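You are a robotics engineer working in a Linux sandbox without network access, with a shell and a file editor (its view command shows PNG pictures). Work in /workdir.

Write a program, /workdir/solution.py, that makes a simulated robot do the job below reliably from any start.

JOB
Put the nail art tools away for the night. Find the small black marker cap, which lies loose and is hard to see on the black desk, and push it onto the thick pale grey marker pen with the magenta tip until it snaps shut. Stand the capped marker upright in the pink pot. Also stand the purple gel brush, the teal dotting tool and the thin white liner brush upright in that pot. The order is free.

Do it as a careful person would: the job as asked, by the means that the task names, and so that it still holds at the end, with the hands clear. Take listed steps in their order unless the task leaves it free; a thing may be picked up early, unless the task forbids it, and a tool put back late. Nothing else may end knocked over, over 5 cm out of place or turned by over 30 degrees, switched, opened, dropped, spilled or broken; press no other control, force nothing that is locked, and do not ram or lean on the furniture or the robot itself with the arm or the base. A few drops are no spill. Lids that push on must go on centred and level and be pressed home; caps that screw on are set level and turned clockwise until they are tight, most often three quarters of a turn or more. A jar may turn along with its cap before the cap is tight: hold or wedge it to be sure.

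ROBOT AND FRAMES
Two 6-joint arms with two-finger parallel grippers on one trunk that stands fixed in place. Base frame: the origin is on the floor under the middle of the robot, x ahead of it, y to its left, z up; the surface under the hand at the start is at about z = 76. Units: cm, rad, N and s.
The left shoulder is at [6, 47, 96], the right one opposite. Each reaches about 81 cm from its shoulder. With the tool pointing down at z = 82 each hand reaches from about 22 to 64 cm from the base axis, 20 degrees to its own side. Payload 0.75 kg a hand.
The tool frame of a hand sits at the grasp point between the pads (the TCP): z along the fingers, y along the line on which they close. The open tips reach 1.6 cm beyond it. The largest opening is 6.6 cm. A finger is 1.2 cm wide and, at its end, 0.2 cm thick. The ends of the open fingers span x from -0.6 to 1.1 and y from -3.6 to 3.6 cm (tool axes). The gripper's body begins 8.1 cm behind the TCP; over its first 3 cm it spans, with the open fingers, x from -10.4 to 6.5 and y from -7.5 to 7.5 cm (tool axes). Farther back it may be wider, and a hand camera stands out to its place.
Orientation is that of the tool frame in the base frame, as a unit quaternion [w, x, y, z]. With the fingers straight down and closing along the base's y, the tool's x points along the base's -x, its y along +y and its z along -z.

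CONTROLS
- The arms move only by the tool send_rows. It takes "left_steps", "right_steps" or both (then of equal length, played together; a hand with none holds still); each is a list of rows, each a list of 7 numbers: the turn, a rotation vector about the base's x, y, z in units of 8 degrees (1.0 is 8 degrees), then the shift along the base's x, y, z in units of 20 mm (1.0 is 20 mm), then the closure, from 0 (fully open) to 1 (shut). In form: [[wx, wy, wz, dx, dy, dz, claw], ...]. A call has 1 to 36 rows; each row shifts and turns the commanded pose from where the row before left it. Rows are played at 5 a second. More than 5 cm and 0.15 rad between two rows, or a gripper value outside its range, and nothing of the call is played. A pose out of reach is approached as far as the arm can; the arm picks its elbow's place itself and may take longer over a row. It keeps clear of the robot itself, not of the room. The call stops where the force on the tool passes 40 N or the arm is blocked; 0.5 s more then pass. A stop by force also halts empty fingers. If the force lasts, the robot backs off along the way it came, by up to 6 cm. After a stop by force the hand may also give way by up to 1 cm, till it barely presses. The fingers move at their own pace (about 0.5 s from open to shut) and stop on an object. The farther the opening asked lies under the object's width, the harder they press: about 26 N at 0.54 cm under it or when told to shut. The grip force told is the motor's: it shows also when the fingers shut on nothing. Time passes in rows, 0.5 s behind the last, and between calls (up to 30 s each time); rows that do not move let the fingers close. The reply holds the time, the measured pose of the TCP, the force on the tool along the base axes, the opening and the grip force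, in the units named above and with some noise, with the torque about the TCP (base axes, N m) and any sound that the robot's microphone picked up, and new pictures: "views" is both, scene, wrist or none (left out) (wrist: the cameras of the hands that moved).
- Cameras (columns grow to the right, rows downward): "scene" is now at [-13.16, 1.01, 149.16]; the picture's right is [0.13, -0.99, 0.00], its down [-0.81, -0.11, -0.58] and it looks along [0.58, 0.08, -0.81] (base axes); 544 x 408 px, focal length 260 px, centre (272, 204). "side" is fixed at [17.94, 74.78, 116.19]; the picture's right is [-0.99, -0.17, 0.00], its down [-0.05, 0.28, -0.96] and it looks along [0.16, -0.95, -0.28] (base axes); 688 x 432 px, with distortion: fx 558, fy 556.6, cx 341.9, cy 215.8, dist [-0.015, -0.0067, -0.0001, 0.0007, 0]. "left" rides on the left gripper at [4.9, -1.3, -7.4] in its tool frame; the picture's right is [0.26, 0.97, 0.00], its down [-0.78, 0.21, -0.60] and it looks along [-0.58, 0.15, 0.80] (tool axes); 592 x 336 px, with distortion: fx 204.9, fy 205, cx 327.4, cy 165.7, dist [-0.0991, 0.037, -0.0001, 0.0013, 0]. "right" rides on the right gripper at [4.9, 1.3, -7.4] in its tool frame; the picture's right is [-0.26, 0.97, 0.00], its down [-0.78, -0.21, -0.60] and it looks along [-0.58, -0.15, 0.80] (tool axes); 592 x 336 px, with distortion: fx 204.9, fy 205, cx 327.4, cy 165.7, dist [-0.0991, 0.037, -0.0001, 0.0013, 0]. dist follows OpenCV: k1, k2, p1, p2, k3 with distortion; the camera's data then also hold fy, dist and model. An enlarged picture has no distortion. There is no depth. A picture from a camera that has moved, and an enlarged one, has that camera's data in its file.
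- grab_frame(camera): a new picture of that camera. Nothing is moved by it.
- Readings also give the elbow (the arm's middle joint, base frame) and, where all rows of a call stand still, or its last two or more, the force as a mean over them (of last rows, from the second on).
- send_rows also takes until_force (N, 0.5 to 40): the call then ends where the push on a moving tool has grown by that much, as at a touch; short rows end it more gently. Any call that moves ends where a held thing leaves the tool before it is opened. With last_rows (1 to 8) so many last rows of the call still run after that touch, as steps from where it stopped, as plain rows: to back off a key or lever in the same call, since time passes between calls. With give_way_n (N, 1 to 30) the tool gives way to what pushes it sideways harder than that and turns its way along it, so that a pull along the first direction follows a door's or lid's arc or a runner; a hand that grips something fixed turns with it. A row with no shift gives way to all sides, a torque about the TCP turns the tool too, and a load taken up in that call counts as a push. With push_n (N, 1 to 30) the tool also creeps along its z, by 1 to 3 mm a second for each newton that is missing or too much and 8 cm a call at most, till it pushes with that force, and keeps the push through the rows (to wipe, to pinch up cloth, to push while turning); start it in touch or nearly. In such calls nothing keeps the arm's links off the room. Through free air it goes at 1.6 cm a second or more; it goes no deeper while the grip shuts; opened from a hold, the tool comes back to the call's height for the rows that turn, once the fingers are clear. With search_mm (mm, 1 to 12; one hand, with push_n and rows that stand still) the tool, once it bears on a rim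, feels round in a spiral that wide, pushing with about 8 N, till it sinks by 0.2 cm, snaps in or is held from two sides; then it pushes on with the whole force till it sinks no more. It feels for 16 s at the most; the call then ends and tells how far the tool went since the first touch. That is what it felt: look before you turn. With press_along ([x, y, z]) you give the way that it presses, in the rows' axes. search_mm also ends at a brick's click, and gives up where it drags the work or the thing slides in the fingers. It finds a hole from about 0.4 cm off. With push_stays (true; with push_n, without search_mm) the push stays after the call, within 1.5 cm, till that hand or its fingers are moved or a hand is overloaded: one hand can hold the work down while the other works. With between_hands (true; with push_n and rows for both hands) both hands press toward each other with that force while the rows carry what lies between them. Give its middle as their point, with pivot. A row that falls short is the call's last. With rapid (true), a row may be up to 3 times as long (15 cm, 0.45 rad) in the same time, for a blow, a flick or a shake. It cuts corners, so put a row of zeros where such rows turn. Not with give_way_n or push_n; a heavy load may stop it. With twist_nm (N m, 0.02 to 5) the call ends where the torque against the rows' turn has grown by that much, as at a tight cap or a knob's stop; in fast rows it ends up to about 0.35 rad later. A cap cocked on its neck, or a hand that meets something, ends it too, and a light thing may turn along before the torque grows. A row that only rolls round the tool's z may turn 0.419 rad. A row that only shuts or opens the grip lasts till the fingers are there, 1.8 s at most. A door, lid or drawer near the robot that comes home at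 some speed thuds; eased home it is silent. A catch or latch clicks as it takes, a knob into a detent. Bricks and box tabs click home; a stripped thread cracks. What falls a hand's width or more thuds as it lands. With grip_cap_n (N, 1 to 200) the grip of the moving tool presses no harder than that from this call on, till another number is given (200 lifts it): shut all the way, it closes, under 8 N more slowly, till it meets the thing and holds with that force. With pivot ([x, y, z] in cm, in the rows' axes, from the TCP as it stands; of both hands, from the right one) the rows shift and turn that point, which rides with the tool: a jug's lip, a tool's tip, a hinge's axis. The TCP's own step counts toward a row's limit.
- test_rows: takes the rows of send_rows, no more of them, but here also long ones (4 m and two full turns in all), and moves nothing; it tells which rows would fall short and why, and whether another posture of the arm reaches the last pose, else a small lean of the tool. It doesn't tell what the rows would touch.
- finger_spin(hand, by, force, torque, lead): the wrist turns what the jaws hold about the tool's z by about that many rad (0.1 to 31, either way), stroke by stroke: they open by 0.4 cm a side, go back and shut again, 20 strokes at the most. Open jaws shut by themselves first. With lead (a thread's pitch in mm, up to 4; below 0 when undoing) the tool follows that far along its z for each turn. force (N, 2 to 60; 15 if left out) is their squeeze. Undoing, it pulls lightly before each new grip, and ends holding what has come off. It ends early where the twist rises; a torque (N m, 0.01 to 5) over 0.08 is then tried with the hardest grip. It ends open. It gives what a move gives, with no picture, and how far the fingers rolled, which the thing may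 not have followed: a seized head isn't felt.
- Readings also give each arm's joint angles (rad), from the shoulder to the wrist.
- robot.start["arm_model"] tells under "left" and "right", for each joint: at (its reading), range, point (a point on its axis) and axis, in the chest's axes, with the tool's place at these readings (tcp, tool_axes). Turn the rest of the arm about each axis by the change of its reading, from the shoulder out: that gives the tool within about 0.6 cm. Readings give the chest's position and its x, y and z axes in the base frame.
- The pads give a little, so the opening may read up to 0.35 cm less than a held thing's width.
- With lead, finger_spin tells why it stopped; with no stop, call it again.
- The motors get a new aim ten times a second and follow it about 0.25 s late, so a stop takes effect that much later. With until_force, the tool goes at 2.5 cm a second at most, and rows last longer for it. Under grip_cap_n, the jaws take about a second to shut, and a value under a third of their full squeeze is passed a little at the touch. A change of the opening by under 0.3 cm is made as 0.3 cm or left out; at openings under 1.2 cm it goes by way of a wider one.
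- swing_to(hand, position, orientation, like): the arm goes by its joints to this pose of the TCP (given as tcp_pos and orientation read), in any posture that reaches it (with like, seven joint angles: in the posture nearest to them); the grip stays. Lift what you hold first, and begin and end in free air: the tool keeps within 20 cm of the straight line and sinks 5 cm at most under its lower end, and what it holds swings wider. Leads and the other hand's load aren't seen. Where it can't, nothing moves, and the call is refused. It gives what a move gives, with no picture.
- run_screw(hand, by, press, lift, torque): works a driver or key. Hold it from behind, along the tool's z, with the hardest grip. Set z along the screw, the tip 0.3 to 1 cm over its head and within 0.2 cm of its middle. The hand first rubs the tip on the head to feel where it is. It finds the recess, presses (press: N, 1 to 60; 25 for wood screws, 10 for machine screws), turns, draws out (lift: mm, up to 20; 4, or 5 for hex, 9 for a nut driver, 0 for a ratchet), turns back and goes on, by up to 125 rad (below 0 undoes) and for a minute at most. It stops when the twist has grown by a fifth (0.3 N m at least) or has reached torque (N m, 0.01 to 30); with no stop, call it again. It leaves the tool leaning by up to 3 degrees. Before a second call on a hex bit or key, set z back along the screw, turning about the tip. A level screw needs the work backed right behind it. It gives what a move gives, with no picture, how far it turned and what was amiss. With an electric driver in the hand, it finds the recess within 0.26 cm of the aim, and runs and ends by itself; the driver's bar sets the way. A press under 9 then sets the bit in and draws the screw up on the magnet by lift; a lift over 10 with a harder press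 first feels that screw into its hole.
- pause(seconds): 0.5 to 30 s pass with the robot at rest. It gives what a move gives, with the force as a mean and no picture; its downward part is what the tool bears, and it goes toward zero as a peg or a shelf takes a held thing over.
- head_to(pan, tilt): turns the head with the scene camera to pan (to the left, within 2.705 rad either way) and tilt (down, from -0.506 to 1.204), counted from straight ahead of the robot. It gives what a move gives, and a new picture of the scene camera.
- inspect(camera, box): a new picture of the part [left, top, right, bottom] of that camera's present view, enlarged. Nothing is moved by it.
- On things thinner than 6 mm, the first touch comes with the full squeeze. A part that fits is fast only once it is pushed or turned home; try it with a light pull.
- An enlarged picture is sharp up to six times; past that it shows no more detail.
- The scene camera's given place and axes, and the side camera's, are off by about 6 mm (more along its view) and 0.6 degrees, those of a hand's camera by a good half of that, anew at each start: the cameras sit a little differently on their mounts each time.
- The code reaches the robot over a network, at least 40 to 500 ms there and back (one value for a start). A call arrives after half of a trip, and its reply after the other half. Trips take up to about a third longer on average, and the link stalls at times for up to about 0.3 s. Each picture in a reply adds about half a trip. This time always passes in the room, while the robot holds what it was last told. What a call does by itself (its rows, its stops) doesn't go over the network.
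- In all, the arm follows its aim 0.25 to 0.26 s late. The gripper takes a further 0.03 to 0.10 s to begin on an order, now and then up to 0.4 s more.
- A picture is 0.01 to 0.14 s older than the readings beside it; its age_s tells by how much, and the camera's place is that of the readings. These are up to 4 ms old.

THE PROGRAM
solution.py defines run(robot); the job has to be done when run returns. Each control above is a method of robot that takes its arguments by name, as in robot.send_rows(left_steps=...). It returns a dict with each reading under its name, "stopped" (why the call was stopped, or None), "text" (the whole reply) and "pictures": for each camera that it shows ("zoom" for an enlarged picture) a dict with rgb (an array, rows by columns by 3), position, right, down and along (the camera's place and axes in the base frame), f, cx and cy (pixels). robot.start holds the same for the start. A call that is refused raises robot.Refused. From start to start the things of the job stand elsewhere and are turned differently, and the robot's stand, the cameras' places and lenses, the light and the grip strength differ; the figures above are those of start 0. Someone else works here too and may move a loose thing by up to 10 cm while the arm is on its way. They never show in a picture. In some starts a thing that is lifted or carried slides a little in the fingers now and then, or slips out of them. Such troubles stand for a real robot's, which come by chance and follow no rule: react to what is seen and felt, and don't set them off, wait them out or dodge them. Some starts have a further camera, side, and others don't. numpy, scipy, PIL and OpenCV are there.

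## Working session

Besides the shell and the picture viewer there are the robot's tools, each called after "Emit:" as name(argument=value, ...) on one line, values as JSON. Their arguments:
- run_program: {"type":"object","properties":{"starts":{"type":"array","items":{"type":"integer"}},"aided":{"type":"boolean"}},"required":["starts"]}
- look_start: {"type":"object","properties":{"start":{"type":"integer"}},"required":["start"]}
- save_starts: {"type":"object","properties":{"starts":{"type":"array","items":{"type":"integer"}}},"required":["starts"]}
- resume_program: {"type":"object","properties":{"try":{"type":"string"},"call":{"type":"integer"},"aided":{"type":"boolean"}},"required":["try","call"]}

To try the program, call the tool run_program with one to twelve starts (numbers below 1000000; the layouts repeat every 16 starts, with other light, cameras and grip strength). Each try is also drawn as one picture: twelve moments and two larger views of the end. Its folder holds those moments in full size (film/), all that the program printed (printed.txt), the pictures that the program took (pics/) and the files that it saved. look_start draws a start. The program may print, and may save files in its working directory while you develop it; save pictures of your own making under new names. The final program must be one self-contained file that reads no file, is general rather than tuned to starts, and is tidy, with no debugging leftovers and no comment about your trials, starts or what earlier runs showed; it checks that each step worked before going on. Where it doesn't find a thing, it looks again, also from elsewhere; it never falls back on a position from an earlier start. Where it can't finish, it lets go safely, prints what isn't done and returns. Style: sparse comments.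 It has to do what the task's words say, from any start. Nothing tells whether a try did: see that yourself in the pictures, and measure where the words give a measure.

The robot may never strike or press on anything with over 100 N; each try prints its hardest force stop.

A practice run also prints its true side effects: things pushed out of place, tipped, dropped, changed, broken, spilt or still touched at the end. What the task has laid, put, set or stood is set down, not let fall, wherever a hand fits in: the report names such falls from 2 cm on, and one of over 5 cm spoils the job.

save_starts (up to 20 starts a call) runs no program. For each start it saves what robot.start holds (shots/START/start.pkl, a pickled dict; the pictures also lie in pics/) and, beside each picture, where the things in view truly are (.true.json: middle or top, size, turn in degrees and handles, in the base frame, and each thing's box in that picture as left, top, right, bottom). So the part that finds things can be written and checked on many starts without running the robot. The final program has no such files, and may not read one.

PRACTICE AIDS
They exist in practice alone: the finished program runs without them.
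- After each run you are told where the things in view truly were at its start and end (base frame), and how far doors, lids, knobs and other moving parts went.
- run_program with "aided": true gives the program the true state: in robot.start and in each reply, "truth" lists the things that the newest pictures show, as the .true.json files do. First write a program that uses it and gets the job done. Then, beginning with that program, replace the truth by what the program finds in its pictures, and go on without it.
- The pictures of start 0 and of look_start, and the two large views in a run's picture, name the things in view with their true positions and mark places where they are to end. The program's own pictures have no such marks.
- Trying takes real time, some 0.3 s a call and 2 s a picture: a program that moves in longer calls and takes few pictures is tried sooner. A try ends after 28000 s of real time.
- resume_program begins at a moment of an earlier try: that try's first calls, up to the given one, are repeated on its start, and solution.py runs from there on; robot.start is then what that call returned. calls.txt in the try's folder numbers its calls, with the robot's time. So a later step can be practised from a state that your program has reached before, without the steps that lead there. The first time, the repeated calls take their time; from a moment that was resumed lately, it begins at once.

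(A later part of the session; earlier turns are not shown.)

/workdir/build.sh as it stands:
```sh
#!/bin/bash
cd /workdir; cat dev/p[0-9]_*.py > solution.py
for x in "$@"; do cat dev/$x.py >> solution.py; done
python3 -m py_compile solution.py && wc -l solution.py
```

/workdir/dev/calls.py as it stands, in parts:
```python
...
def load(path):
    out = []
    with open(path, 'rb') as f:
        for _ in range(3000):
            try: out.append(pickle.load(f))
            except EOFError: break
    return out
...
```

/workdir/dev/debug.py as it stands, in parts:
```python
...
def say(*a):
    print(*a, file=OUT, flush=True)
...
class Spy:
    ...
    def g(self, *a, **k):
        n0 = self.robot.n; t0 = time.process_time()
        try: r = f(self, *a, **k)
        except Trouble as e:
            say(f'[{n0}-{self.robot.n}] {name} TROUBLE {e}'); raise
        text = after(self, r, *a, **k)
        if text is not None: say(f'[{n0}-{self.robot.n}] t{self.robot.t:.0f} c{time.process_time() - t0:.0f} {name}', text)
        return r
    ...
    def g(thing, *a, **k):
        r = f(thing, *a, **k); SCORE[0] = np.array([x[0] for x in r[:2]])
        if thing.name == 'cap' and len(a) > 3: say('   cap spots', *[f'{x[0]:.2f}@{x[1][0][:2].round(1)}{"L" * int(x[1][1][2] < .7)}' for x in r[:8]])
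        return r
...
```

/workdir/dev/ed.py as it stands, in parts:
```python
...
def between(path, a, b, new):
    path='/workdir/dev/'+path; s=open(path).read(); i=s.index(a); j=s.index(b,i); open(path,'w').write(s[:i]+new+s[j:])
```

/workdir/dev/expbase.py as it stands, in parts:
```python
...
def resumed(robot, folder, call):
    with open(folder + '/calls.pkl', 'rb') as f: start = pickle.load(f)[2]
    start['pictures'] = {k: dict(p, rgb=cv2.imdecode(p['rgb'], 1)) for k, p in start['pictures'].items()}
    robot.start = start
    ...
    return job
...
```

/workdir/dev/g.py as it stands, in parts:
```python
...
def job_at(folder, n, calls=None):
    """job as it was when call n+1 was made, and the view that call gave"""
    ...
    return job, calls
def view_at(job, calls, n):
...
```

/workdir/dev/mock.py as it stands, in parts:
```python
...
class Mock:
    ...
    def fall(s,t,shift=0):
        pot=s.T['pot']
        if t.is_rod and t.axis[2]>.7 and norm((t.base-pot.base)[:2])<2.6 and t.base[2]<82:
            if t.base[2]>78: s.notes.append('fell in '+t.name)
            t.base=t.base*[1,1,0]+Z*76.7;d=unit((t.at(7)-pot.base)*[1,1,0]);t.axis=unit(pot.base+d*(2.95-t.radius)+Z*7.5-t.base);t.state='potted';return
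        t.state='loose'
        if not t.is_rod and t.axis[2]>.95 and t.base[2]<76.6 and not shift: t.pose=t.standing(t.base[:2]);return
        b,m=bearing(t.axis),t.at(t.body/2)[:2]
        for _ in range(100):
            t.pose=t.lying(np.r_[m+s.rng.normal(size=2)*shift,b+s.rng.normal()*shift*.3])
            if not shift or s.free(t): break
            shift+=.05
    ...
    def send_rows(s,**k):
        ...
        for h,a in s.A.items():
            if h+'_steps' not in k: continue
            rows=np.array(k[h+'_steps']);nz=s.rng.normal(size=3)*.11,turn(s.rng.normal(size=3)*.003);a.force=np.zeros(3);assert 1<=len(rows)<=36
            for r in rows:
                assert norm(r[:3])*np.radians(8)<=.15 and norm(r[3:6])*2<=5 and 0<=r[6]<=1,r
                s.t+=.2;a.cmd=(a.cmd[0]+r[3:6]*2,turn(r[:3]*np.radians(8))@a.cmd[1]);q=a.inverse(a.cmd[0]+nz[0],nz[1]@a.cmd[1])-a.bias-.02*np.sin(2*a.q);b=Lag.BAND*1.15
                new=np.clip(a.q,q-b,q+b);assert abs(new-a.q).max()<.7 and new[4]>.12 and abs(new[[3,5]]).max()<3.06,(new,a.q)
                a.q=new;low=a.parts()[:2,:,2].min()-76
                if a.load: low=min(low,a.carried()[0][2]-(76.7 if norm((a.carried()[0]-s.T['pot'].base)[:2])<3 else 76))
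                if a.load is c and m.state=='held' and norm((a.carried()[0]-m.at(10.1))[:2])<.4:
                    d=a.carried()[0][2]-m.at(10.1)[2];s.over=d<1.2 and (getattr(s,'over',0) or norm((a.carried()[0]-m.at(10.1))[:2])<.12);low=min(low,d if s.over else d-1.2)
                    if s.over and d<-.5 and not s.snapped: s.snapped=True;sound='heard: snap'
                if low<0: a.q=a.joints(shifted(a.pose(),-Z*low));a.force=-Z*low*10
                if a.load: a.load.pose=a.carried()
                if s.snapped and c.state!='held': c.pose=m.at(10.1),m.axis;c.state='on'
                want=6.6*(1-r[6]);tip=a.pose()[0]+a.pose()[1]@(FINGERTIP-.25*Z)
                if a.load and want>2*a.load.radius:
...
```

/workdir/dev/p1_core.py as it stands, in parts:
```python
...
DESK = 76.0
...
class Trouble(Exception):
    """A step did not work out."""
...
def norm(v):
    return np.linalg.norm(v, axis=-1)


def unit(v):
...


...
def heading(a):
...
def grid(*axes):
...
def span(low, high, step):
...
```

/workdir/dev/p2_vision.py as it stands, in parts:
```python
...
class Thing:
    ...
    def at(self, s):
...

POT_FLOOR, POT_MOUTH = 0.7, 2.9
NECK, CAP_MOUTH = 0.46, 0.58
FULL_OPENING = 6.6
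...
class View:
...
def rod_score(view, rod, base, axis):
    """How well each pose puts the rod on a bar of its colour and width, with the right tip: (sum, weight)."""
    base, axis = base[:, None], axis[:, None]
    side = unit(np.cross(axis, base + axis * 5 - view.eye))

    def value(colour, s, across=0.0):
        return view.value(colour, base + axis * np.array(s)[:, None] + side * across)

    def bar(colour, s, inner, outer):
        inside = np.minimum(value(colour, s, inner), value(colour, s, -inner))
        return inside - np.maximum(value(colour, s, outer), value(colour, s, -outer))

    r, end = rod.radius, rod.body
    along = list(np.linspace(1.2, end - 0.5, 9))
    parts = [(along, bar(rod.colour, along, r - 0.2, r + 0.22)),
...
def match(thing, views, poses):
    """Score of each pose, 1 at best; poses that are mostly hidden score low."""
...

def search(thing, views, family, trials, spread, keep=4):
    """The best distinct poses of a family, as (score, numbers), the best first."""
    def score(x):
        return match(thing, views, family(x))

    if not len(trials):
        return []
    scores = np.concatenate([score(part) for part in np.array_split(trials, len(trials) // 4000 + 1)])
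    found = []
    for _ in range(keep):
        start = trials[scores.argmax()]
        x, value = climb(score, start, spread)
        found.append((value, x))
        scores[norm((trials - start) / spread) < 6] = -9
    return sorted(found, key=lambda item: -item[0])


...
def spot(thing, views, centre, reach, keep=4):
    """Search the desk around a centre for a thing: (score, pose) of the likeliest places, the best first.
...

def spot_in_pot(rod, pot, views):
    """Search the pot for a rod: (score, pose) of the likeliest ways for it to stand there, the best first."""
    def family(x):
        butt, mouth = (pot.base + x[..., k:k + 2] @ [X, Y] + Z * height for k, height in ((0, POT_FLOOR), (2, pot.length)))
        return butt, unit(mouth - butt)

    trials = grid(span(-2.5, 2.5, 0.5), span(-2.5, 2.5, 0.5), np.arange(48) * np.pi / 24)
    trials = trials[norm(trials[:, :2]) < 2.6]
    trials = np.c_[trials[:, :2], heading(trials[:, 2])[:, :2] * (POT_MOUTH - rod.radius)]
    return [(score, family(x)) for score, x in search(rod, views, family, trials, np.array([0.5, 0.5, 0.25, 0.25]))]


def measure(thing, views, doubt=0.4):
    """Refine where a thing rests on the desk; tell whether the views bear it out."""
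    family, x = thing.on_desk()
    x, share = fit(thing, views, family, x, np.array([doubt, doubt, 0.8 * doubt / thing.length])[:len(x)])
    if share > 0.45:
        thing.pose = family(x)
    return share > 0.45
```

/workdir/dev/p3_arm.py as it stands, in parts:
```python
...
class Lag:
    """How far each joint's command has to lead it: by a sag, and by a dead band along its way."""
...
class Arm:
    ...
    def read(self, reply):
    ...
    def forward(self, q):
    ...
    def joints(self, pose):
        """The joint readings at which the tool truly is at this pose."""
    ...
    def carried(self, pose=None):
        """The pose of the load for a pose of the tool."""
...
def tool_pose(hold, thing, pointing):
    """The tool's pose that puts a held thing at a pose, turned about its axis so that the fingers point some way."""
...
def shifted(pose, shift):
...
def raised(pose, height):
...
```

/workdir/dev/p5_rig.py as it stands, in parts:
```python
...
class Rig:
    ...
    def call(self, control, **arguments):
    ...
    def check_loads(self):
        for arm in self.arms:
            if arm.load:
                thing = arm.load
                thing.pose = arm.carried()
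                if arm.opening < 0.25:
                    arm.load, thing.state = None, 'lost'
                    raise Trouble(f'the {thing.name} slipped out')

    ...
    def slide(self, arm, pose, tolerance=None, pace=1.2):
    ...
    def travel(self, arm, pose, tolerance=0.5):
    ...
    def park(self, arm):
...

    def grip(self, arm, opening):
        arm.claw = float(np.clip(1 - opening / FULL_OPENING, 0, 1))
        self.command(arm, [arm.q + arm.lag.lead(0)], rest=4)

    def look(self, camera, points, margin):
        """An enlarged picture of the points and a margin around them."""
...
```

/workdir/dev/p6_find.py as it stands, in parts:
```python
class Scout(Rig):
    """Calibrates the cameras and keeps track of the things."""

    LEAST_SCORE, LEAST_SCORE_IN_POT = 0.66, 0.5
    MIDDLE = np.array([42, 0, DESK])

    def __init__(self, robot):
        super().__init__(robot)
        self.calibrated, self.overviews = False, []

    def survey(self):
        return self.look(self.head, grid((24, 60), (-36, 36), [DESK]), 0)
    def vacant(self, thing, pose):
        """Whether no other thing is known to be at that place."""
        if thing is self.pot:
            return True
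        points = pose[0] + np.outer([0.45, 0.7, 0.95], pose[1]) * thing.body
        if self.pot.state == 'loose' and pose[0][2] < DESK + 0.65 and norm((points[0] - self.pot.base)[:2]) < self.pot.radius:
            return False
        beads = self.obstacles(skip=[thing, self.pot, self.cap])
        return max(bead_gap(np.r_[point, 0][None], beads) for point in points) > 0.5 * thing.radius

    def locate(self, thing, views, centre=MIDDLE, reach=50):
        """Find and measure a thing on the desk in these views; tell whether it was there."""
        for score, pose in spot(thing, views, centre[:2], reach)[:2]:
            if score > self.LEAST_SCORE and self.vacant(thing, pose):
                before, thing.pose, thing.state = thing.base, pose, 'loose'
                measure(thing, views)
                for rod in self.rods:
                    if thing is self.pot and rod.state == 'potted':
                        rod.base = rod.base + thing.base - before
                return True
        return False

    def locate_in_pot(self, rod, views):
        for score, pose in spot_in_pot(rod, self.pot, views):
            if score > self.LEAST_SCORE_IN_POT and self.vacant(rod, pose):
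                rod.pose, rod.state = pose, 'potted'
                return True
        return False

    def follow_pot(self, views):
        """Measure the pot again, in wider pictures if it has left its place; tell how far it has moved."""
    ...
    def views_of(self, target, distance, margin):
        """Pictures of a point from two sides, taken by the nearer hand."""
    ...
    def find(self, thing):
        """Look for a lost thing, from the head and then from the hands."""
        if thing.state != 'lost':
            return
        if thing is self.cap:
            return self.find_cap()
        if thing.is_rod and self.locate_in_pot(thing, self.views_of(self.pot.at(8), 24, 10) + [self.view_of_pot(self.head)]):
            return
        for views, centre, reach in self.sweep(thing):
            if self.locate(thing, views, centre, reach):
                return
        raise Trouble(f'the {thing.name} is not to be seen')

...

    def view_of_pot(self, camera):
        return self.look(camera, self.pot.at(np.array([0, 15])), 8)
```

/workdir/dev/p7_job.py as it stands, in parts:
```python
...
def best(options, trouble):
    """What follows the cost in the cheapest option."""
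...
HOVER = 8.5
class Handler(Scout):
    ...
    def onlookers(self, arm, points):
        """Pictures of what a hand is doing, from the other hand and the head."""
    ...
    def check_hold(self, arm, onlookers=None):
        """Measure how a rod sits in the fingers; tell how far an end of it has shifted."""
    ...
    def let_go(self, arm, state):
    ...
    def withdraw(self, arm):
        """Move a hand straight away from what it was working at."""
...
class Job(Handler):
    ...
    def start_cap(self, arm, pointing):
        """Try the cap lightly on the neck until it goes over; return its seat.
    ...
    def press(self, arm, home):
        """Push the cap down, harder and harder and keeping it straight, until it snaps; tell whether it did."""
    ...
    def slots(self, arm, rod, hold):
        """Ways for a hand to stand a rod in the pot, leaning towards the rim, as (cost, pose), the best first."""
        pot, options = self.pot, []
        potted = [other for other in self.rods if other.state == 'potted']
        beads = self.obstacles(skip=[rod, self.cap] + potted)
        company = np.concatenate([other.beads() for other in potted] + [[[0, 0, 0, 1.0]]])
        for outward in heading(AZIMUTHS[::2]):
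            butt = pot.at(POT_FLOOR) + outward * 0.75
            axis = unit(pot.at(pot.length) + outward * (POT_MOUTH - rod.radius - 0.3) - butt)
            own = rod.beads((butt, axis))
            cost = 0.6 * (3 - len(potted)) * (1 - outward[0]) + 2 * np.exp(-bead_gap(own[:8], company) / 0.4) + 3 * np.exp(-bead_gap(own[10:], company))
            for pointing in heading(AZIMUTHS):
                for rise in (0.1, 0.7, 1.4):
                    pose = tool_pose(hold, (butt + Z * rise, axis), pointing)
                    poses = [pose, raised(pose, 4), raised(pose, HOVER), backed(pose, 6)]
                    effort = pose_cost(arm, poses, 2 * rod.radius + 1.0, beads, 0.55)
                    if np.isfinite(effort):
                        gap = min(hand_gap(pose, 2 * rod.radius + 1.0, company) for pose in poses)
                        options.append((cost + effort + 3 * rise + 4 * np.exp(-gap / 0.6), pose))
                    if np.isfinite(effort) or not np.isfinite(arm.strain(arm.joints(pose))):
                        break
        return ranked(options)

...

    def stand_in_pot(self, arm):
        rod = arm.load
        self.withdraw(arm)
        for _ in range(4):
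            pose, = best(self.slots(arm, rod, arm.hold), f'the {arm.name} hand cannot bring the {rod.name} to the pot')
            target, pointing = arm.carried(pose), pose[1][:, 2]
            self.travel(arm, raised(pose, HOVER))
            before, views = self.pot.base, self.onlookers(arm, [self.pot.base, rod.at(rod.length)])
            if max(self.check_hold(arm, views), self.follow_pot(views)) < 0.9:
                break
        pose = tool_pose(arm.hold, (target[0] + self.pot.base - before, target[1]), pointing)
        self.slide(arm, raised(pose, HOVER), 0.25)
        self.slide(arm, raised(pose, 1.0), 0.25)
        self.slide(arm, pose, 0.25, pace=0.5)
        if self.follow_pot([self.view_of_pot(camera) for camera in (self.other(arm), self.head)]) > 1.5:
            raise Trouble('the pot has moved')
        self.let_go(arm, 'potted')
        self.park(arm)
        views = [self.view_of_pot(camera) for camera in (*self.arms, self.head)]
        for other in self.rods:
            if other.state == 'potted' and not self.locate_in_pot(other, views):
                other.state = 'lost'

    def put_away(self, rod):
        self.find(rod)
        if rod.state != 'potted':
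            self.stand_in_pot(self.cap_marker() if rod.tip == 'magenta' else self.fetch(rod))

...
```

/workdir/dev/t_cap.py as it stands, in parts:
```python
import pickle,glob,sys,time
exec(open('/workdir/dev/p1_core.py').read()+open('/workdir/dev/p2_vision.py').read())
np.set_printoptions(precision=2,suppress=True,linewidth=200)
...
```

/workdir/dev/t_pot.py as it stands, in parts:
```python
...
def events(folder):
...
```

```bash
cd /workdir && python3 - <<'E'
import sys; sys.path.insert(0,'dev'); from ed import *
sub('p2_vision.py', """    side = unit(np.cross(axis, base + axis * 5 - view.eye))

    def value""", """    side = unit(np.cross(axis, base + axis * 5 - view.eye))
    slack = 0.15 * (axis[..., 2:] > 0.7)

    def value""")
sub('p2_vision.py', """    def bar(colour, s, inner, outer):
""", """    def bar(colour, s, inner, outer):
        inner, outer = np.maximum(inner - slack, 0), outer + slack
""")
sub('p2_vision.py', """def search(thing, views, family, trials, spread, keep=4):
    \"\"\"The best distinct poses of a family, as (score, numbers), the best first.\"\"\"
    def score(x):
        return match(thing, views, family(x))
""", """def search(thing, views, family, trials, spread, keep=4, penalty=None):
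    \"\"\"The best distinct poses of a family, as (score, numbers), the best first.\"\"\"
    def score(x):
        return match(thing, views, family(x)) - (penalty(x) if penalty else 0)
""")
between('p2_vision.py', "def spot_in_pot(rod, pot, views):", "def measure(thing, views", '''def spot_in_pot(rod, pot, views):
    """Search the pot for a rod: (score, pose) of the likeliest ways for it to stand there, the best first."""
    def family(x):
        butt, mouth = (pot.base + x[..., k:k + 2] @ [X, Y] + Z * height for k, height in ((0, POT_FLOOR), (2, pot.length)))
        return butt, unit(mouth - butt)

    def strayed(x):
        butt, mouth = (rod.at(np.array([0, pot.length])) - pot.base)[:, :2]
        return 0.05 * (np.minimum(norm(x[..., :2] - butt), 1.5) + np.minimum(norm(x[..., 2:] - mouth) ** 2 / 2, 1.5))

    trials = grid(span(-2.5, 2.5, 0.5), span(-2.5, 2.5, 0.5), np.arange(48) * np.pi / 24)
    trials = trials[norm(trials[:, :2]) < 2.6]
    trials = np.c_[trials[:, :2], heading(trials[:, 2])[:, :2] * (POT_MOUTH - rod.radius)]
    found = search(rod, views, family, trials, np.array([0.5, 0.5, 0.25, 0.25]), penalty=strayed if rod.state == 'potted' else None)
    return [(score, family(x)) for score, x in found]


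''')
sub('p2_vision.py', "POT_FLOOR, POT_MOUTH = 0.7, 2.9", "POT_FLOOR, POT_MOUTH = 0.5, 2.9")
sub('p7_job.py', "for rise in (0.1, 0.7, 1.4):", "for rise in (0.2, 0.8, 1.4):")
sub('p6_find.py', "LEAST_SCORE, LEAST_SCORE_IN_POT = 0.66, 0.5", "LEAST_SCORE, LEAST_SCORE_IN_POT = 0.66, 0.42")
sub('p6_find.py', """    def locate(self, thing, views, centre=MIDDLE, reach=50):""", """    def mistaken(self, thing, views, score, pose):
        \"\"\"Whether another rod of the same colour fits that place better.\"\"\"
        rivals = [rod for rod in self.rods if rod.colour == thing.colour and rod is not thing]
        middle = pose[0] + pose[1] * thing.body / 2
        return any(other > score and norm(base + axis * 5 - middle) < 2
                   for rod in rivals for other, (base, axis) in spot(rod, views, middle[:2], 1.5, 2))

    def locate(self, thing, views, centre=MIDDLE, reach=50):""")
sub('p6_find.py', "if score > self.LEAST_SCORE and self.vacant(thing, pose):", "if score > self.LEAST_SCORE and self.vacant(thing, pose) and not self.mistaken(thing, views, score, pose):")
between('p7_job.py', "    def stand_in_pot(self, arm):", "    def put_away(self, rod):", '''    def lower_into_pot(self, arm):
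        """Bring a rod over the pot and down into it; tell whether both were where they should be."""
        pot, rod = self.pot, arm.load
        pose, = best(self.slots(arm, rod, arm.hold), f'the {arm.name} hand cannot bring the {rod.name} to the pot')
        (butt, axis), pointing, before = arm.carried(pose), pose[1][:, 2], pot.base
        self.travel(arm, raised(pose, HOVER))
        views = self.onlookers(arm, [pot.base, rod.at(rod.length)])
        if max(self.check_hold(arm, views), self.follow_pot(views)) > 0.9:
            return False
        pose = tool_pose(arm.hold, (butt + pot.base - before, axis), pointing)
        self.slide(arm, raised(pose, HOVER), 0.25)
        self.slide(arm, raised(pose, 1.0), 0.25)
        self.slide(arm, pose, 0.25, pace=0.5)
        return self.follow_pot([self.view_of_pot(camera) for camera in (self.other(arm), self.head)]) < 1.5

    def stand_in_pot(self, arm):
        rod = arm.load
        for _ in range(5):
            self.withdraw(arm)
            if self.lower_into_pot(arm):
                break
        else:
            raise Trouble(f'the {rod.name} could not be lined up with the pot')
        self.let_go(arm, 'potted')
        self.park(arm)
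        self.grip(arm, FULL_OPENING)
        views = [self.view_of_pot(camera) for camera in (*self.arms, self.head)]
        self.follow_pot(views)
        for other in self.rods:
            if other.state == 'potted' and other is not rod:
                self.locate_in_pot(other, views)
        if not self.locate_in_pot(rod, views) and not self.look_in_pot(rod):
            if self.locate(rod, [self.survey()]):
                raise Trouble(f'the {rod.name} did not stay in the pot')
            print(f'The {rod.name} was let go inside the pot, but is hidden there.')

''')
sub('p6_find.py', """        if thing.is_rod and self.locate_in_pot(thing, self.views_of(self.pot.at(8), 24, 10) + [self.view_of_pot(self.head)]):
            return
""", """        if thing.is_rod and self.look_in_pot(thing):
            return
""")
sub('p6_find.py', """    def view_of_pot(self, camera):
        return self.look(camera, self.pot.at(np.array([0, 15])), 8)
""", """    def view_of_pot(self, camera):
        return self.look(camera, self.pot.at(np.array([0, 15])), 8)

    def look_in_pot(self, rod):
        views = self.views_of(self.pot.at(8), 24, 10)
        self.park_both()
        return self.locate_in_pot(rod, views + [self.view_of_pot(self.head)])
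""")
sub('p5_rig.py', """    def grip(self, arm, opening):""", """    def park_both(self):
        for arm in self.arms:
            self.park(arm)

    def grip(self, arm, opening):""")
sub('p6_find.py', """        for arm in self.arms:
            self.park(arm)
        self.head =""", """        self.park_both()
        self.head =""")
sub('mock.py', "t.base=t.base*[1,1,0]+Z*76.7", "t.base=t.base*[1,1,0]+Z*76.5"); sub('mock.py', "(76.7 if", "(76.5 if")
E
cat > /tmp/a.py <<'E'
exec(open('/workdir/dev/t_pot.py').read())
for run in ('017_start16', '017_start27', '017_start24'):
  for n, parked, job, views, truth, pc in events('/workdir/runs/' + run):
    job.locate(job.pot, views, job.pot.base, 2); g = job.pot.base[:2] - pc[:2]; out = []
    for rod in job.rods:
        t = truth[rod.name]; inpot = t['tilt'] < 60
        rod.state = 'potted' if inpot and rod.axis[2] > .7 else 'lost'
    for rod in job.rods:
        t = truth[rod.name]; inpot = t['tilt'] < 60
        r = [(s, p) for s, p in spot_in_pot(rod, job.pot, views) if job.vacant(rod, p)]; sc, pose = r[0] if r else (0, rod.pose)
        d = norm((pose[0] + pose[1] * rod.length / 2)[:2] - g - t['centre'][:2])
        out.append(f'{rod.name[:3]} {sc:.2f}' + (f' d{d:.1f} t{np.degrees(np.arccos(pose[1][2])):.0f}/{t["tilt"]}' if inpot else ' out'))
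    print(run[-2:], n, 'P' if parked else 'C', ' | '.join(out), flush=True)
job, calls = job_at('/workdir/runs/017_start16', 289); v = view_at(job, calls, 289)
print(job.locate(job.marker, [v]), job.locate(job.things['liner brush'], [v]))
E
timeout 550 python3 /tmp/a.py
```

```text
16 132 P mar 0.00 d0.2 t11/12 | gel 0.00 out | dot 0.00 out | lin 0.00 out
16 163 P mar 0.00 d0.3 t20/12 | gel 0.00 d0.2 t12/14 | dot 0.00 out | lin 0.00 out
16 170 C mar 0.00 d0.2 t20/12 | gel 0.00 d0.1 t14/14 | dot 0.00 out | lin 0.00 out
16 206 P mar 0.00 d0.1 t18/12 | gel 0.00 d0.1 t14/14 | dot 0.00 d0.5 t12/15 | lin 0.00 out
16 213 C mar 0.00 d0.5 t18/12 | gel 0.00 d0.5 t15/14 | dot 0.00 d0.3 t16/15 | lin 0.00 out
27 141 P mar 0.00 d0.2 t11/14 | gel 0.00 out | dot 0.00 out | lin 0.00 out
27 175 P mar 0.00 d0.3 t20/13 | gel 0.00 d0.2 t12/15 | dot 0.00 out | lin 0.00 out
27 209 P mar 0.00 d0.3 t19/13 | gel 0.00 d0.1 t16/15 | dot 0.00 d0.0 t12/12 | lin 0.00 out
27 216 C mar 0.00 d0.3 t19/13 | gel 0.00 d0.2 t17/15 | dot 0.00 d0.1 t15/12 | lin 0.00 out
27 316 P mar 0.00 d0.8 t19/33 | gel 0.00 d0.3 t17/15 | dot 0.00 d2.4 t15/19 | lin 0.00 d1.2 t12/18
27 323 C mar 0.00 d0.8 t19/33 | gel 0.00 d0.2 t17/15 | dot 0.00 d0.1 t17/19 | lin 0.00 d0.2 t18/18
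24 152 P mar 0.00 d0.3 t11/13 | gel 0.00 out | dot 0.00 out | lin 0.00 out
24 160 C mar 0.00 d0.4 t11/13 | gel 0.00 out | dot 0.00 out | lin 0.00 out
24 191 P mar 0.00 d0.1 t17/13 | gel 0.00 d0.4 t12/14 | dot 0.00 out | lin 0.00 out
24 221 P mar 0.00 d2.7 t17/15 | gel 0.00 d0.3 t26/21 | dot 0.00 d0.7 t12/34 | lin 0.00 out
24 255 P mar 0.00 d2.4 t17/15 | gel 0.00 d0.1 t23/21 | dot 0.00 d0.3 t36/34 | lin 0.00 d0.1 t12/13
24 262 C mar 0.00 d2.8 t17/15 | gel 0.00 d0.2 t24/21 | dot 0.00 d0.3 t36/34 | lin 0.00 d0.3 t12/13
False True
```

```bash
cd /workdir && python3 - <<'E'
import sys; sys.path.insert(0,'dev'); from ed import *
sub('p6_find.py', """        if self.pot.state == 'loose' and pose[0][2] < DESK + 0.65 and norm((points[0] - self.pot.base)[:2]) < self.pot.radius:
""", """        on_desk = not thing.is_rod or pose[1][2] < 0.5
        if on_desk and self.pot.state == 'loose' and norm((points[0] - self.pot.base)[:2]) < self.pot.radius:
""")
E
timeout 550 python3 /tmp/a.py
```

```text
16 132 P mar 0.62 d0.1 t18/12 | gel 0.19 out | dot 0.21 out | lin 0.36 out
16 163 P mar 0.56 d0.1 t20/12 | gel 0.82 d0.2 t13/14 | dot 0.18 out | lin 0.39 out
16 170 C mar 0.74 d0.2 t17/12 | gel 0.84 d0.2 t13/14 | dot 0.16 out | lin 0.47 out
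16 206 P mar 0.45 d0.3 t18/12 | gel 0.82 d0.2 t14/14 | dot 0.80 d0.2 t15/15 | lin 0.46 out
16 213 C mar 0.53 d0.2 t18/12 | gel 0.82 d0.2 t14/14 | dot 0.77 d0.3 t14/15 | lin 0.38 out
27 141 P mar 0.64 d0.1 t22/14 | gel 0.17 out | dot 0.13 out | lin 0.46 out
27 175 P mar 0.74 d0.3 t25/13 | gel 0.90 d0.1 t15/15 | dot 0.20 out | lin 0.46 out
27 209 P mar 0.58 d0.5 t18/13 | gel 0.80 d0.2 t15/15 | dot 0.76 d0.1 t15/12 | lin 0.45 out
27 216 C mar 0.55 d0.3 t21/13 | gel 0.83 d0.2 t16/15 | dot 0.68 d0.1 t16/12 | lin 0.52 out
27 316 P mar 0.47 d0.1 t35/33 | gel 0.57 d0.3 t17/15 | dot 0.71 d0.0 t17/19 | lin 0.60 d0.4 t15/18
27 323 C mar 0.49 d0.3 t32/33 | gel 0.62 d0.3 t17/15 | dot 0.88 d0.1 t18/19 | lin 0.67 d0.1 t17/18
24 152 P mar 0.59 d0.4 t24/13 | gel 0.15 out | dot 0.16 out | lin 0.51 out
24 160 C mar 0.62 d0.1 t11/13 | gel 0.19 out | dot 0.24 out | lin 0.48 out
24 191 P mar 0.54 d0.4 t14/13 | gel 0.80 d0.5 t14/14 | dot 0.21 out | lin 0.45 out
24 221 P mar 0.31 d0.3 t14/15 | gel 0.81 d0.1 t23/21 | dot 0.75 d0.2 t35/34 | lin 0.39 out
24 255 P mar 0.44 d4.1 t16/15 | gel 0.84 d0.2 t23/21 | dot 0.81 d0.4 t35/34 | lin 0.53 d0.1 t17/13
24 262 C mar 0.36 d0.6 t21/15 | gel 0.86 d0.2 t22/21 | dot 0.79 d0.4 t34/34 | lin 0.49 d0.8 t15/13
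False True
```

```bash
cd /workdir && python3 - <<'E'
import sys; sys.path.insert(0,'dev'); from ed import *
sub('p2_vision.py', "return 0.05 * (np.minimum(norm(x[..., :2] - butt), 1.5) + np.minimum(norm(x[..., 2:] - mouth) ** 2 / 2, 1.5))",
 "return np.minimum(0.15 * norm(x[..., :2] - butt), 0.12) + np.minimum(0.025 * norm(x[..., 2:] - mouth) ** 2, 0.07)")
sub('p6_find.py', "LEAST_SCORE, LEAST_SCORE_IN_POT = 0.66, 0.42", "LEAST_SCORE = 0.66")
sub('p6_find.py', """        for score, pose in spot_in_pot(rod, self.pot, views):
            if score > self.LEAST_SCORE_IN_POT and self.vacant(rod, pose):""", """        least = 0.4 if rod.state == 'potted' else 0.56
        for score, pose in spot_in_pot(rod, self.pot, views):
            if score > least and self.vacant(rod, pose):""")
sub('p6_find.py', """        if thing.is_rod and self.look_in_pot(thing):
            return
""", """        near_pot = thing.is_rod and thing.base is not None and norm((thing.base - self.pot.base)[:2]) < self.pot.radius + 4
        if near_pot and self.look_in_pot(thing):
            return
""")
E
timeout 550 python3 /tmp/a.py | grep " P " | cut -c1-70; ./build.sh state debug && timeout 400 python3 dev/mock.py 1 2 13 2>&1 | tail -20
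```

```text
16 132 P mar 0.53 d0.4 t25/12 | gel 0.19 out | dot 0.21 out | lin 0.36
16 163 P mar 0.54 d0.1 t20/12 | gel 0.80 d0.2 t13/14 | dot 0.18 out | 
16 206 P mar 0.43 d0.3 t18/12 | gel 0.82 d0.2 t13/14 | dot 0.72 d0.3 t
27 141 P mar 0.56 d0.0 t11/14 | gel 0.17 out | dot 0.13 out | lin 0.46
27 175 P mar 0.68 d0.3 t24/13 | gel 0.90 d0.1 t15/15 | dot 0.20 out | 
27 209 P mar 0.56 d0.5 t18/13 | gel 0.79 d0.0 t16/15 | dot 0.68 d0.1 t
27 316 P mar 0.43 d0.1 t35/33 | gel 0.56 d0.3 t17/15 | dot 0.64 d0.1 t
24 152 P mar 0.54 d0.4 t24/13 | gel 0.15 out | dot 0.16 out | lin 0.51
24 191 P mar 0.56 d0.6 t24/13 | gel 0.80 d0.4 t14/14 | dot 0.21 out | 
24 221 P mar 0.27 d0.3 t14/15 | gel 0.73 d0.1 t23/21 | dot 0.70 d0.2 t
24 255 P mar 0.39 d4.1 t17/15 | gel 0.82 d0.2 t24/21 | dot 0.78 d0.4 t
1791 solution.py
Setback: the dotting tool slipped out.
Setback: the left hand is held up.
Setback: the left hand is held up.
Setback: the left hand is held up.
Not done: cap the marker, stand the marker in the pot.
2 FAIL 368 ['MOVED cap', 'MOVED marker', 'MOVED liner brush', 'SLIP marker', 'MOVED dotting tool', 'SLIP dotting tool', 'hit dotting tool potted load None t270']
Setback: the marker is not under the hand.
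Setback: the cap is not where it was.
Setback: the marker slipped out.
Setback: the gel brush has to be moved first.
Setback: the gel brush slipped out.
Setback: the gel brush has to be moved first.
Setback: the cap has to be moved first.
Setback: the marker has to be moved first.
Setback: the cap slipped out.
Setback: the left hand was stopped.
Setback: the left hand is held up.
Setback: the left hand is held up.
Not done: cap the marker, stand the marker in the pot, stand the gel brush in the pot.
13 FAIL 531 ['MOVED marker', 'MOVED gel brush', 'MOVED cap', 'MOVED pot', 'SLIP marker', 'SLIP gel brush', 'MOVED dotting tool', 'SLIP cap']
```

```bash
cd /workdir && python3 - <<'E'
import sys; sys.path.insert(0,'dev'); from ed import *
sub('p2_vision.py', "np.minimum(0.15 * norm(x[..., :2] - butt), 0.12)", "np.minimum(0.2 * norm(x[..., :2] - butt), 0.2)")
between('p2_vision.py', "    def strayed(x):", "def measure(thing, views", '''    def strayed(x):
        if rod.state != 'potted':
            return 0
        butt, mouth = (rod.at(np.array([0, pot.length])) - pot.base)[:, :2]
        return np.minimum(0.2 * norm(x[..., :2] - butt), 0.2) + np.minimum(0.025 * norm(x[..., 2:] - mouth) ** 2, 0.07)

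    trials = grid(span(-2.5, 2.5, 0.5), span(-2.5, 2.5, 0.5), np.arange(48) * np.pi / 24)
    trials = trials[norm(trials[:, :2]) < 2.6]
    trials = np.c_[trials[:, :2], heading(trials[:, 2])[:, :2] * (POT_MOUTH - rod.radius)]
    found = search(rod, views, family, trials, np.array([0.4, 0.4, 0.25, 0.25]), penalty=strayed)
    return [(score + strayed(x), family(x)) for score, x in found]


''')
sub('p2_vision.py', "keep=4, penalty=None):", "keep=4, penalty=lambda x: 0):")
sub('p2_vision.py', " - (penalty(x) if penalty else 0)", " - penalty(x)")
E
timeout 550 python3 /tmp/a.py | grep " P " | cut -c1-100; grep -B12 -m1 "held up" /tmp/mock2/dev.txt | cut -c1-190; echo; grep -B10 -m1 "was stopped" /tmp/mock13/dev.txt | cut -c1-190; tail -12 /tmp/mock13/dev.txt | cut -c1-190
```

```text
16 132 P mar 0.64 d0.1 t17/12 | gel 0.19 out | dot 0.21 out | lin 0.36 out
16 163 P mar 0.55 d0.2 t21/12 | gel 0.82 d0.2 t13/14 | dot 0.18 out | lin 0.38 out
16 206 P mar 0.46 d0.2 t19/12 | gel 0.82 d0.2 t13/14 | dot 0.84 d0.1 t16/15 | lin 0.47 out
27 141 P mar 0.59 d0.1 t12/14 | gel 0.16 out | dot 0.13 out | lin 0.42 out
27 175 P mar 0.67 d0.3 t20/13 | gel 0.91 d0.1 t15/15 | dot 0.20 out | lin 0.46 out
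27 209 P mar 0.58 d0.5 t18/13 | gel 0.80 d0.0 t15/15 | dot 0.72 d0.1 t13/12 | lin 0.44 out
27 316 P mar 0.57 d0.4 t37/33 | gel 0.58 d0.4 t17/15 | dot 0.78 d0.2 t15/19 | lin 0.61 d0.3 t16/18
24 152 P mar 0.56 d0.1 t12/13 | gel 0.15 out | dot 0.16 out | lin 0.51 out
24 191 P mar 0.52 d0.3 t15/13 | gel 0.80 d0.5 t14/14 | dot 0.21 out | lin 0.45 out
24 221 P mar 0.38 d0.5 t19/15 | gel 0.84 d0.1 t22/21 | dot 0.83 d0.1 t38/34 | lin 0.39 out
24 255 P mar 0.58 d4.0 t18/15 | gel 0.83 d0.1 t24/21 | dot 0.80 d0.2 t35/34 | lin 0.60 d0.2 t12/13
[199-199] t324 c0 settle tol 0.25 l dp [-0.05  0.04  0.13] dr 0.013 F [0 0 0]
    fit pot share 0.59 x [0.23 0.06]
[201-201] t324 c0 locate True [0.83 0.83] pot [53.13 -6.53 79.75] ax [0. 0. 1.] d [-0.07 -0.03  0.  ] tilt 0
[201-203] t328 c0 let_go left potted
[208-208] t335 c0 locate True [0.79 0.3 ] pot [53.14 -6.49 79.75] ax [0. 0. 1.] d [-0.06  0.01  0.  ] tilt 0
[208-208] t335 c0 locate_in_pot True [0.95 0.71] gel brush [55.57 -5.61 83.43] ax [0.21 0.07 0.98] d [-0.02  0.08  0.03] tilt 14 butt [0.96 0.4 ] lean 13
[208-208] t335 c0 locate_in_pot True [0.93 0.93] dotting tool [53.7  -9.   83.49] ax [-0.04 -0.26  0.96] d [ 0.13  0.04 -0.09] tilt 12 butt [ 0.82 -0.61] lean 15
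[208-208] t335 c0 locate_in_pot True [0.91 0.83] liner brush [50.69 -6.51 83.59] ax [-0.24  0.03  0.97] d [ 0.06 -0.05 -0.03] tilt 13 butt [-0.73 -0.21] lean 14
[209-209] t335 c0 locate True [0.87 0.84] pot [52.93 -6.46 79.75] ax [0. 0. 1.] d [-0.27  0.04  0.  ] tilt 0
[209-209] t335 c0 slots left 69 cost 6.8 point [ 0.17 -0.95 -0.26] axis [-0.03  0.18  0.98]
[209-209] t335 c1 slots right 179 cost 7.8 point [ 0.77  0.36 -0.52] axis [0.03 0.18 0.98]
[209-209] t335 c6 plan_capping 0 
[211-211] settle TROUBLE the left hand is held up

[373-373] t513 c0 locate True [0.9  0.88] pot [56.75  3.02 79.75] ax [0. 0. 1.] d [-0.86  0.11  0.  ] tilt 0
[373-373] t513 c0 locate True [0.94 0.94] gel brush [37.31  3.77 76.4 ] ax [-1.    0.02  0.  ] d [-0.57  0.07  0.  ] tilt 90
[373-373] t513 c1 slots left 114 cost 3.1 point [ 0.91 -0.26 -0.33] axis [-0.1  -0.18  0.98]
[373-373] t513 c0 slots right 71 cost 3.6 point [ 0.93  0.22 -0.3 ] axis [-0.04 -0.2   0.98]
[375-375] settle TROUBLE the left hand is held up
[373-375] take TROUBLE the left hand is held up
[377-377] t521 c0 locate True [0.9  0.88] pot [56.75  3.02 79.75] ax [0. 0. 1.] d [-0.86  0.11  0.  ] tilt 0
[377-377] t521 c1 slots left 114 cost 3.1 point [ 0.91 -0.26 -0.33] axis [-0.1  -0.18  0.98]
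[377-377] t521 c0 slots right 71 cost 3.6 point [ 0.93  0.22 -0.3 ] axis [-0.04 -0.2   0.98]
[379-379] settle TROUBLE the left hand is held up
[377-379] take TROUBLE the left hand is held up
calls 381 time 530.7999999999887 cpu 148.078722276
```

```bash
cd /workdir && cat > /tmp/a.py <<'E'
exec(open('/workdir/dev/g.py').read())
for d, rng in (('/tmp/mock2', range(208, 216)), ('/tmp/mock13', range(366, 378))):
    st = pickle.load(open(d + '/states.pkl', 'rb'))
    for n in rng:
        a = st[n]['arms'][0]; print(n, a['q'], a['aim'], a['lag']['mean'][:, 0], a['load'])
    print({k: (t['state'], t['base'], t['axis']) for k, t in st[n]['things'].items() if t['state'] != 'potted'})
E
timeout 100 python3 /tmp/a.py | cut -c1-400;  grep -A14 "slipped out" /tmp/mock13/dev.txt | tail -18 | cut -c1-150
```

```text
208 [ 0.43 -0.29  2.08  0.09  1.24 -0.69] [ 0.39 -0.31  2.1   0.13  1.21 -0.79] [-0.04 -0.02  0.02  0.05 -0.04 -0.09] None
209 [ 0.43 -0.29  2.08  0.09  1.24 -0.69] [ 0.39 -0.31  2.1   0.13  1.21 -0.79] [-0.04 -0.02  0.02  0.05 -0.04 -0.09] None
210 [ 0.43 -0.29  2.08  0.1   1.24 -0.69] [ 0.4  -0.31  2.1   0.14  1.2  -0.78] [-0.04 -0.02  0.02  0.05 -0.04 -0.09] None
211 [ 0.82  0.8   1.02  0.18  0.69 -0.3 ] [ 0.82  0.83  1.09  0.25  0.63 -0.39] [-0.    0.01  0.08  0.06 -0.06 -0.09] None
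212 [ 0.82  0.69  1.15  0.19  0.68 -0.31] [ 0.81  0.69  1.21  0.25  0.64 -0.4 ] [-0.    0.01  0.06  0.06 -0.04 -0.09] None
213 [ 0.43 -0.32  2.16  0.19  1.18 -0.79] [ 0.39 -0.35  2.17  0.24  1.16 -0.9 ] [-0.04 -0.    0.01  0.05 -0.03 -0.11] None
214 [ 0.43 -0.32  2.16  0.19  1.18 -0.79] [ 0.39 -0.35  2.17  0.24  1.16 -0.9 ] [-0.04 -0.    0.01  0.05 -0.03 -0.11] None
215 [ 0.43 -0.32  2.16  0.19  1.18 -0.79] [ 0.39 -0.33  2.17  0.24  1.16 -0.9 ] [-0.04 -0.    0.01  0.05 -0.03 -0.11] None
{'marker': ('loose', array([40.39,  4.52, 76.58]), array([-1., -0.,  0.])), 'cap': ('loose', array([46.87, -3.56, 76.  ]), array([0., 0., 1.])), 'pot': ('loose', array([52.93, -6.46, 76.  ]), array([0., 0., 1.]))}
366 [ 1.    0.72  1.4  -0.21  0.93  1.11] [ 0.99  0.71  1.32 -0.16  1.08  1.1 ] [-0.    0.   -0.08  0.05  0.15 -0.01] gel brush
367 [ 1.    0.82  1.37 -0.25  0.88  1.17] [ 1.    0.83  1.32 -0.19  1.    1.15] [-0.   -0.   -0.05  0.06  0.13 -0.02] gel brush
368 [ 1.    0.8   1.41 -0.24  0.84  1.16] [ 1.    0.79  1.35 -0.18  0.99  1.14] [-0.   -0.   -0.06  0.06  0.14 -0.02] None
369 [ 1.    0.8   1.4  -0.24  0.84  1.16] [ 1.    0.8   1.35 -0.18  0.99  1.14] [-0.   -0.   -0.06  0.06  0.14 -0.02] None
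370 [ 1.03  0.68  1.42 -0.21  0.95  1.14] [ 1.02  0.67  1.35 -0.17  1.1   1.13] [-0.01 -0.   -0.07  0.05  0.15 -0.01] None
371 [ 0.36 -0.34  2.18  0.26  1.21 -0.89] [ 0.39 -0.36  2.04  0.23  1.35 -0.81] [ 0.03 -0.   -0.14 -0.03  0.13  0.08] None
372 [ 0.35 -0.34  2.18  0.27  1.21 -0.9 ] [ 0.39 -0.34  2.04  0.23  1.35 -0.81] [ 0.03 -0.   -0.14 -0.03  0.13  0.08] None
373 [ 0.35 -0.34  2.18  0.27  1.21 -0.9 ] [ 0.39 -0.34  2.04  0.23  1.35 -0.81] [ 0.03 -0.   -0.14 -0.03  0.13  0.08] None
374 [ 0.35 -0.34  2.18  0.27  1.21 -0.9 ] [ 0.38 -0.34  2.04  0.23  1.35 -0.82] [ 0.03 -0.   -0.14 -0.03  0.13  0.08] None
375 [ 1.1   0.62  1.39 -0.52  0.93  1.43] [ 1.09  0.65  1.3  -0.45  1.06  1.37] [-0.01  0.02 -0.09  0.07  0.14 -0.06] None
376 [ 0.35 -0.33  2.16  0.29  1.21 -0.96] [ 0.38 -0.34  2.03  0.25  1.34 -0.87] [ 0.04 -0.   -0.14 -0.04  0.13  0.09] None
377 [ 0.35 -0.33  2.16  0.29  1.21 -0.96] [ 0.38 -0.34  2.03  0.25  1.34 -0.87] [ 0.04 -0.   -0.14 -0.04  0.13  0.09] None
{'marker': ('loose', array([40.4 , -4.12, 76.59]), array([-1.  ,  0.  ,  0.01])), 'gel brush': ('loose', array([44.41,  3.63, 76.4 ]), array([-1.  ,  0.02,  0.  ])), 'cap': ('lost', array([42.06,  3.83, 87.63]), array([-0.,  0.,  1.])), 'pot': ('loose', array([56.75,  3.02, 76.  ]), array([0., 0., 1.]))}
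[131-134] t199 c0 check_hold 0.14 gel brush [25.43 15.66 80.31] ax [-1.   -0.06 -0.  ] d [-0.54 -0.13  0.09] tilt 90 hold [-2.64 -0.05  1.05] [1.   0.
[135-136] t201 c0 settle tol 0.5 l dp [-0.01 -0.31 -0.32] dr 0.012 F [0 0 0]
--
[309-327] start_cap TROUBLE the cap slipped out
    fit marker share 0.97 x [-0.01 -0.01 -0.01 -0.   -0.  ] [-0. -1.] [-1.  1.]
    fit marker share 0.97 x [ 0.02  0.01 -0.01 -0.   -0.  ] [-0. -2.] [-1.  1.]
[331-334] t445 c0 check_hold 0.03 marker [41.97  4.   84.85] ax [0. 0. 1.] d [-0.47 -0.05 -0.09] tilt 0 hold [-7.01 -0.05  4.95] [ 0.9   0.   -0.43]
[335-336] t451 c0 settle tol 0.5 l dp [-0.11  0.12  0.05] dr 0.015 F [0 0 0]
[337-339] t455 c0 settle tol 0.25 l dp [-0.14 -0.11  0.05] dr 0.008 F [0 0 0]
[339-341] t459 c0 let_go left loose
[331-341] t459 c1 put_down left
[344-344] t465 c0 locate True [0.9  0.88] pot [56.75  3.02 79.75] ax [0. 0. 1.] d [-0.86  0.11  0.  ] tilt 0
[344-344] t465 c1 slots left 64 cost 4.5 point [ 0.86 -0.43 -0.28] axis [-0.04 -0.2   0.98]
[344-344] t465 c1 slots right 46 cost 5.4 point [ 0.38  0.88 -0.28] axis [-0.16  0.13  0.98]
[346-348] t471 c0 settle tol 0.5 l dp [-0.05 -0.06  0.17] dr 0.009 F [0 0 0]
[349-349] t471 c0 locate True [0.93 0.69] gel brush [30.43  5.06 76.4 ] ax [-0.88  0.48  0.  ] d [-0.53 -0.08  0.  ] tilt 90
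[351-353] t477 c0 settle tol 0.25 l dp [-0.1   0.03 -0.05] dr 0.009 F [0 0 0]
[355-358] t482 c0 settle tol 0.15 l dp [ 0.07 -0.09  0.  ] dr 0.003 F [0 0 0]
```

```bash
cd /workdir && cat > dev/exp.py <<'E'
def probe(job, arm, tag):
    p = arm.pose(); leads = []
    for d in (3, 0, 3, 0):
        job.slide(arm, shifted(p, np.array([0.5, 0.5, 1]) * d)); leads.append(arm.aim - arm.q)
    say('PROBE', tag, (np.mean(leads, 0) * 1e3).round())
def _run(robot):
    job = resumed(robot, '/workdir/runs/009_start11', 82)
    arm, marker = job.arms[1], job.marker
    pointing, axis = arm.pose()[1][:, 2], marker.axis
    r = job.call('pause', seconds=.5)
    probe(job, arm, 'before'); p0 = arm.pose()
    def swing(q):
        p, R = arm.forward(q); x = Rotation.from_matrix(R).as_quat(); r = job.call('pause', seconds=.5); t = r['time']
        r = job.call('swing_to', hand=arm.name, position=p.tolist(), orientation=[x[3], *x[:3]], like=list(r[arm.name + '_joint angles']))
        say('SWING', r['time'] - t, ((q - arm.q) * 1e3).round(), r['text'][:200].replace('\n', ' | ')); arm.aim, arm.lag = q, Lag()
    swing(arm.q); probe(job, arm, 'swung')
    swing(arm.joints(raised(arm.pose(), 3))); probe(job, arm, 'swung up')
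    job.slide(arm, p0, 0.3)
    home = tool_pose(arm.hold, (job.start_cap(arm, pointing), axis), pointing)
    job.press(arm, home)
    job.call('send_rows', right_steps=[[0] * 6 + [1]] * 8, grip_cap_n=1.5)
    arm.load = None
    r = job.call('send_rows', right_steps=[[0, 0, 0, 0, 0, .3, 1]] * 12)
    say('PULL', r['stopped'], r['text'][:300].replace('\n', ' | '), arm.pose()[0] - home[0])
    arm.aim, arm.lag = arm.q, Lag()
    job.slide(arm, raised(home, 8)); probe(job, arm, 'after slip')
    swing(arm.q); probe(job, arm, 'swung')
E
./build.sh state debug expbase exp
```

```text
1838 solution.py
```

Emit:
resume_program(try="009_start11", call=82, aided=true)

```text
start 11: the program ran to its end; ended at 307 s after 68 calls; force stops 0; side effects: marker is still touched; picture: runs/018_start11/film.png
truly, at the start (base frame, cm): marker pen middle [39.1, -5.0, 76.6], turned -90.0 degrees; brush pot middle [42.4, -11.9, 79.8], turned 163.0 degrees; gel brush middle [30.9, 3.0, 76.4], turned -90.0 degrees; dotting tool middle [30.7, -19.0, 76.4], turned -90.0 degrees; liner brush middle [45.7, 7.0, 76.4], turned -90.0 degrees; marker cap middle [45.0, -18.0, 77.1], turned -90.0 degrees; gel polish box lid middle [61.4, -35.8, 77.9], turned to -0.0 degrees (shut 0.0, open 150.0); gel polish box middle [61.6, -35.7, 76.9], turned -72.0 degrees; mixing cup middle [67.9, -33.8, 76.8], turned -90.0 degrees; nail buffer middle [70.8, -35.2, 77.9], turned -87.0 degrees; gel polish bottle middle [54.5, -57.7, 78.0], turned -46.0 degrees; nail buffer middle [70.4, -35.1, 76.6], turned -86.0 degrees; ten second key middle [75.1, -46.1, 85.1], slid to -0.0 (shut 0.0, open 0.2); swatch stick middle [57.0, -57.9, 76.2], turned -64.0 degrees; thirty second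 key middle [76.6, -47.9, 85.5], slid to -0.0 (shut 0.0, open 0.2); swatch stick middle [71.8, -44.3, 77.2], turned 19.0 degrees
truly, at the end (base frame, cm): marker pen middle [37.7, -4.5, 81.9], turned 1.0 degrees; brush pot middle [50.3, -14.8, 79.8], turned 163.0 degrees; gel brush middle [30.9, 3.0, 76.4], turned -90.0 degrees; dotting tool middle [30.8, -19.0, 76.4], turned -90.0 degrees; liner brush middle [45.7, 7.0, 76.4], turned -90.0 degrees; marker cap middle [37.6, -4.5, 87.3], turned -60.0 degrees; nail tip case lid middle [71.9, -8.0, 77.9], turned to -0.0 degrees (shut 0.0, open 115.0); false nail tip middle [72.0, -5.2, 76.4], turned -8.0 degrees; nail tip case middle [72.0, -8.0, 76.9], turned -90.0 degrees; false nail tip middle [72.0, -8.8, 76.4], turned 4.0 degrees; false nail tip middle [72.4, -7.0, 76.4], turned -2.0 degrees; false nail tip middle [72.4, -10.6, 76.4], turned 10.0 degrees; jar lid middle [72.0, -15.0, 78.1], turned -90.0 degrees; glitter jar middle [72.0, -15.0, 77.1], turned -90.0 degrees; emery board middle [75.0, 6.0, 76.2], turned -90.0 degrees; gel polish box lid middle [61.4, -35.8, 77.9], turned to -0.0 degrees (shut 0.0, open 150.0)
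truly, parts that move: gel polish box lid turns from 0 (shut) to 150 (open) degrees: -0 at the start, -0 to -0 on the way, -0 at the end; ten second key slides from 0 (shut) to 2 (open) mm: -0 at the start, -0 to -0 on the way, -0 at the end; thirty second key slides from 0 (shut) to 2 (open) mm: -0 at the start, -0 to -0 on the way, -0 at the end; nail tip case lid turns from 0 (shut) to 115 (open) degrees: -0 at the start, -0 to -0 on the way, -0 at the end
```

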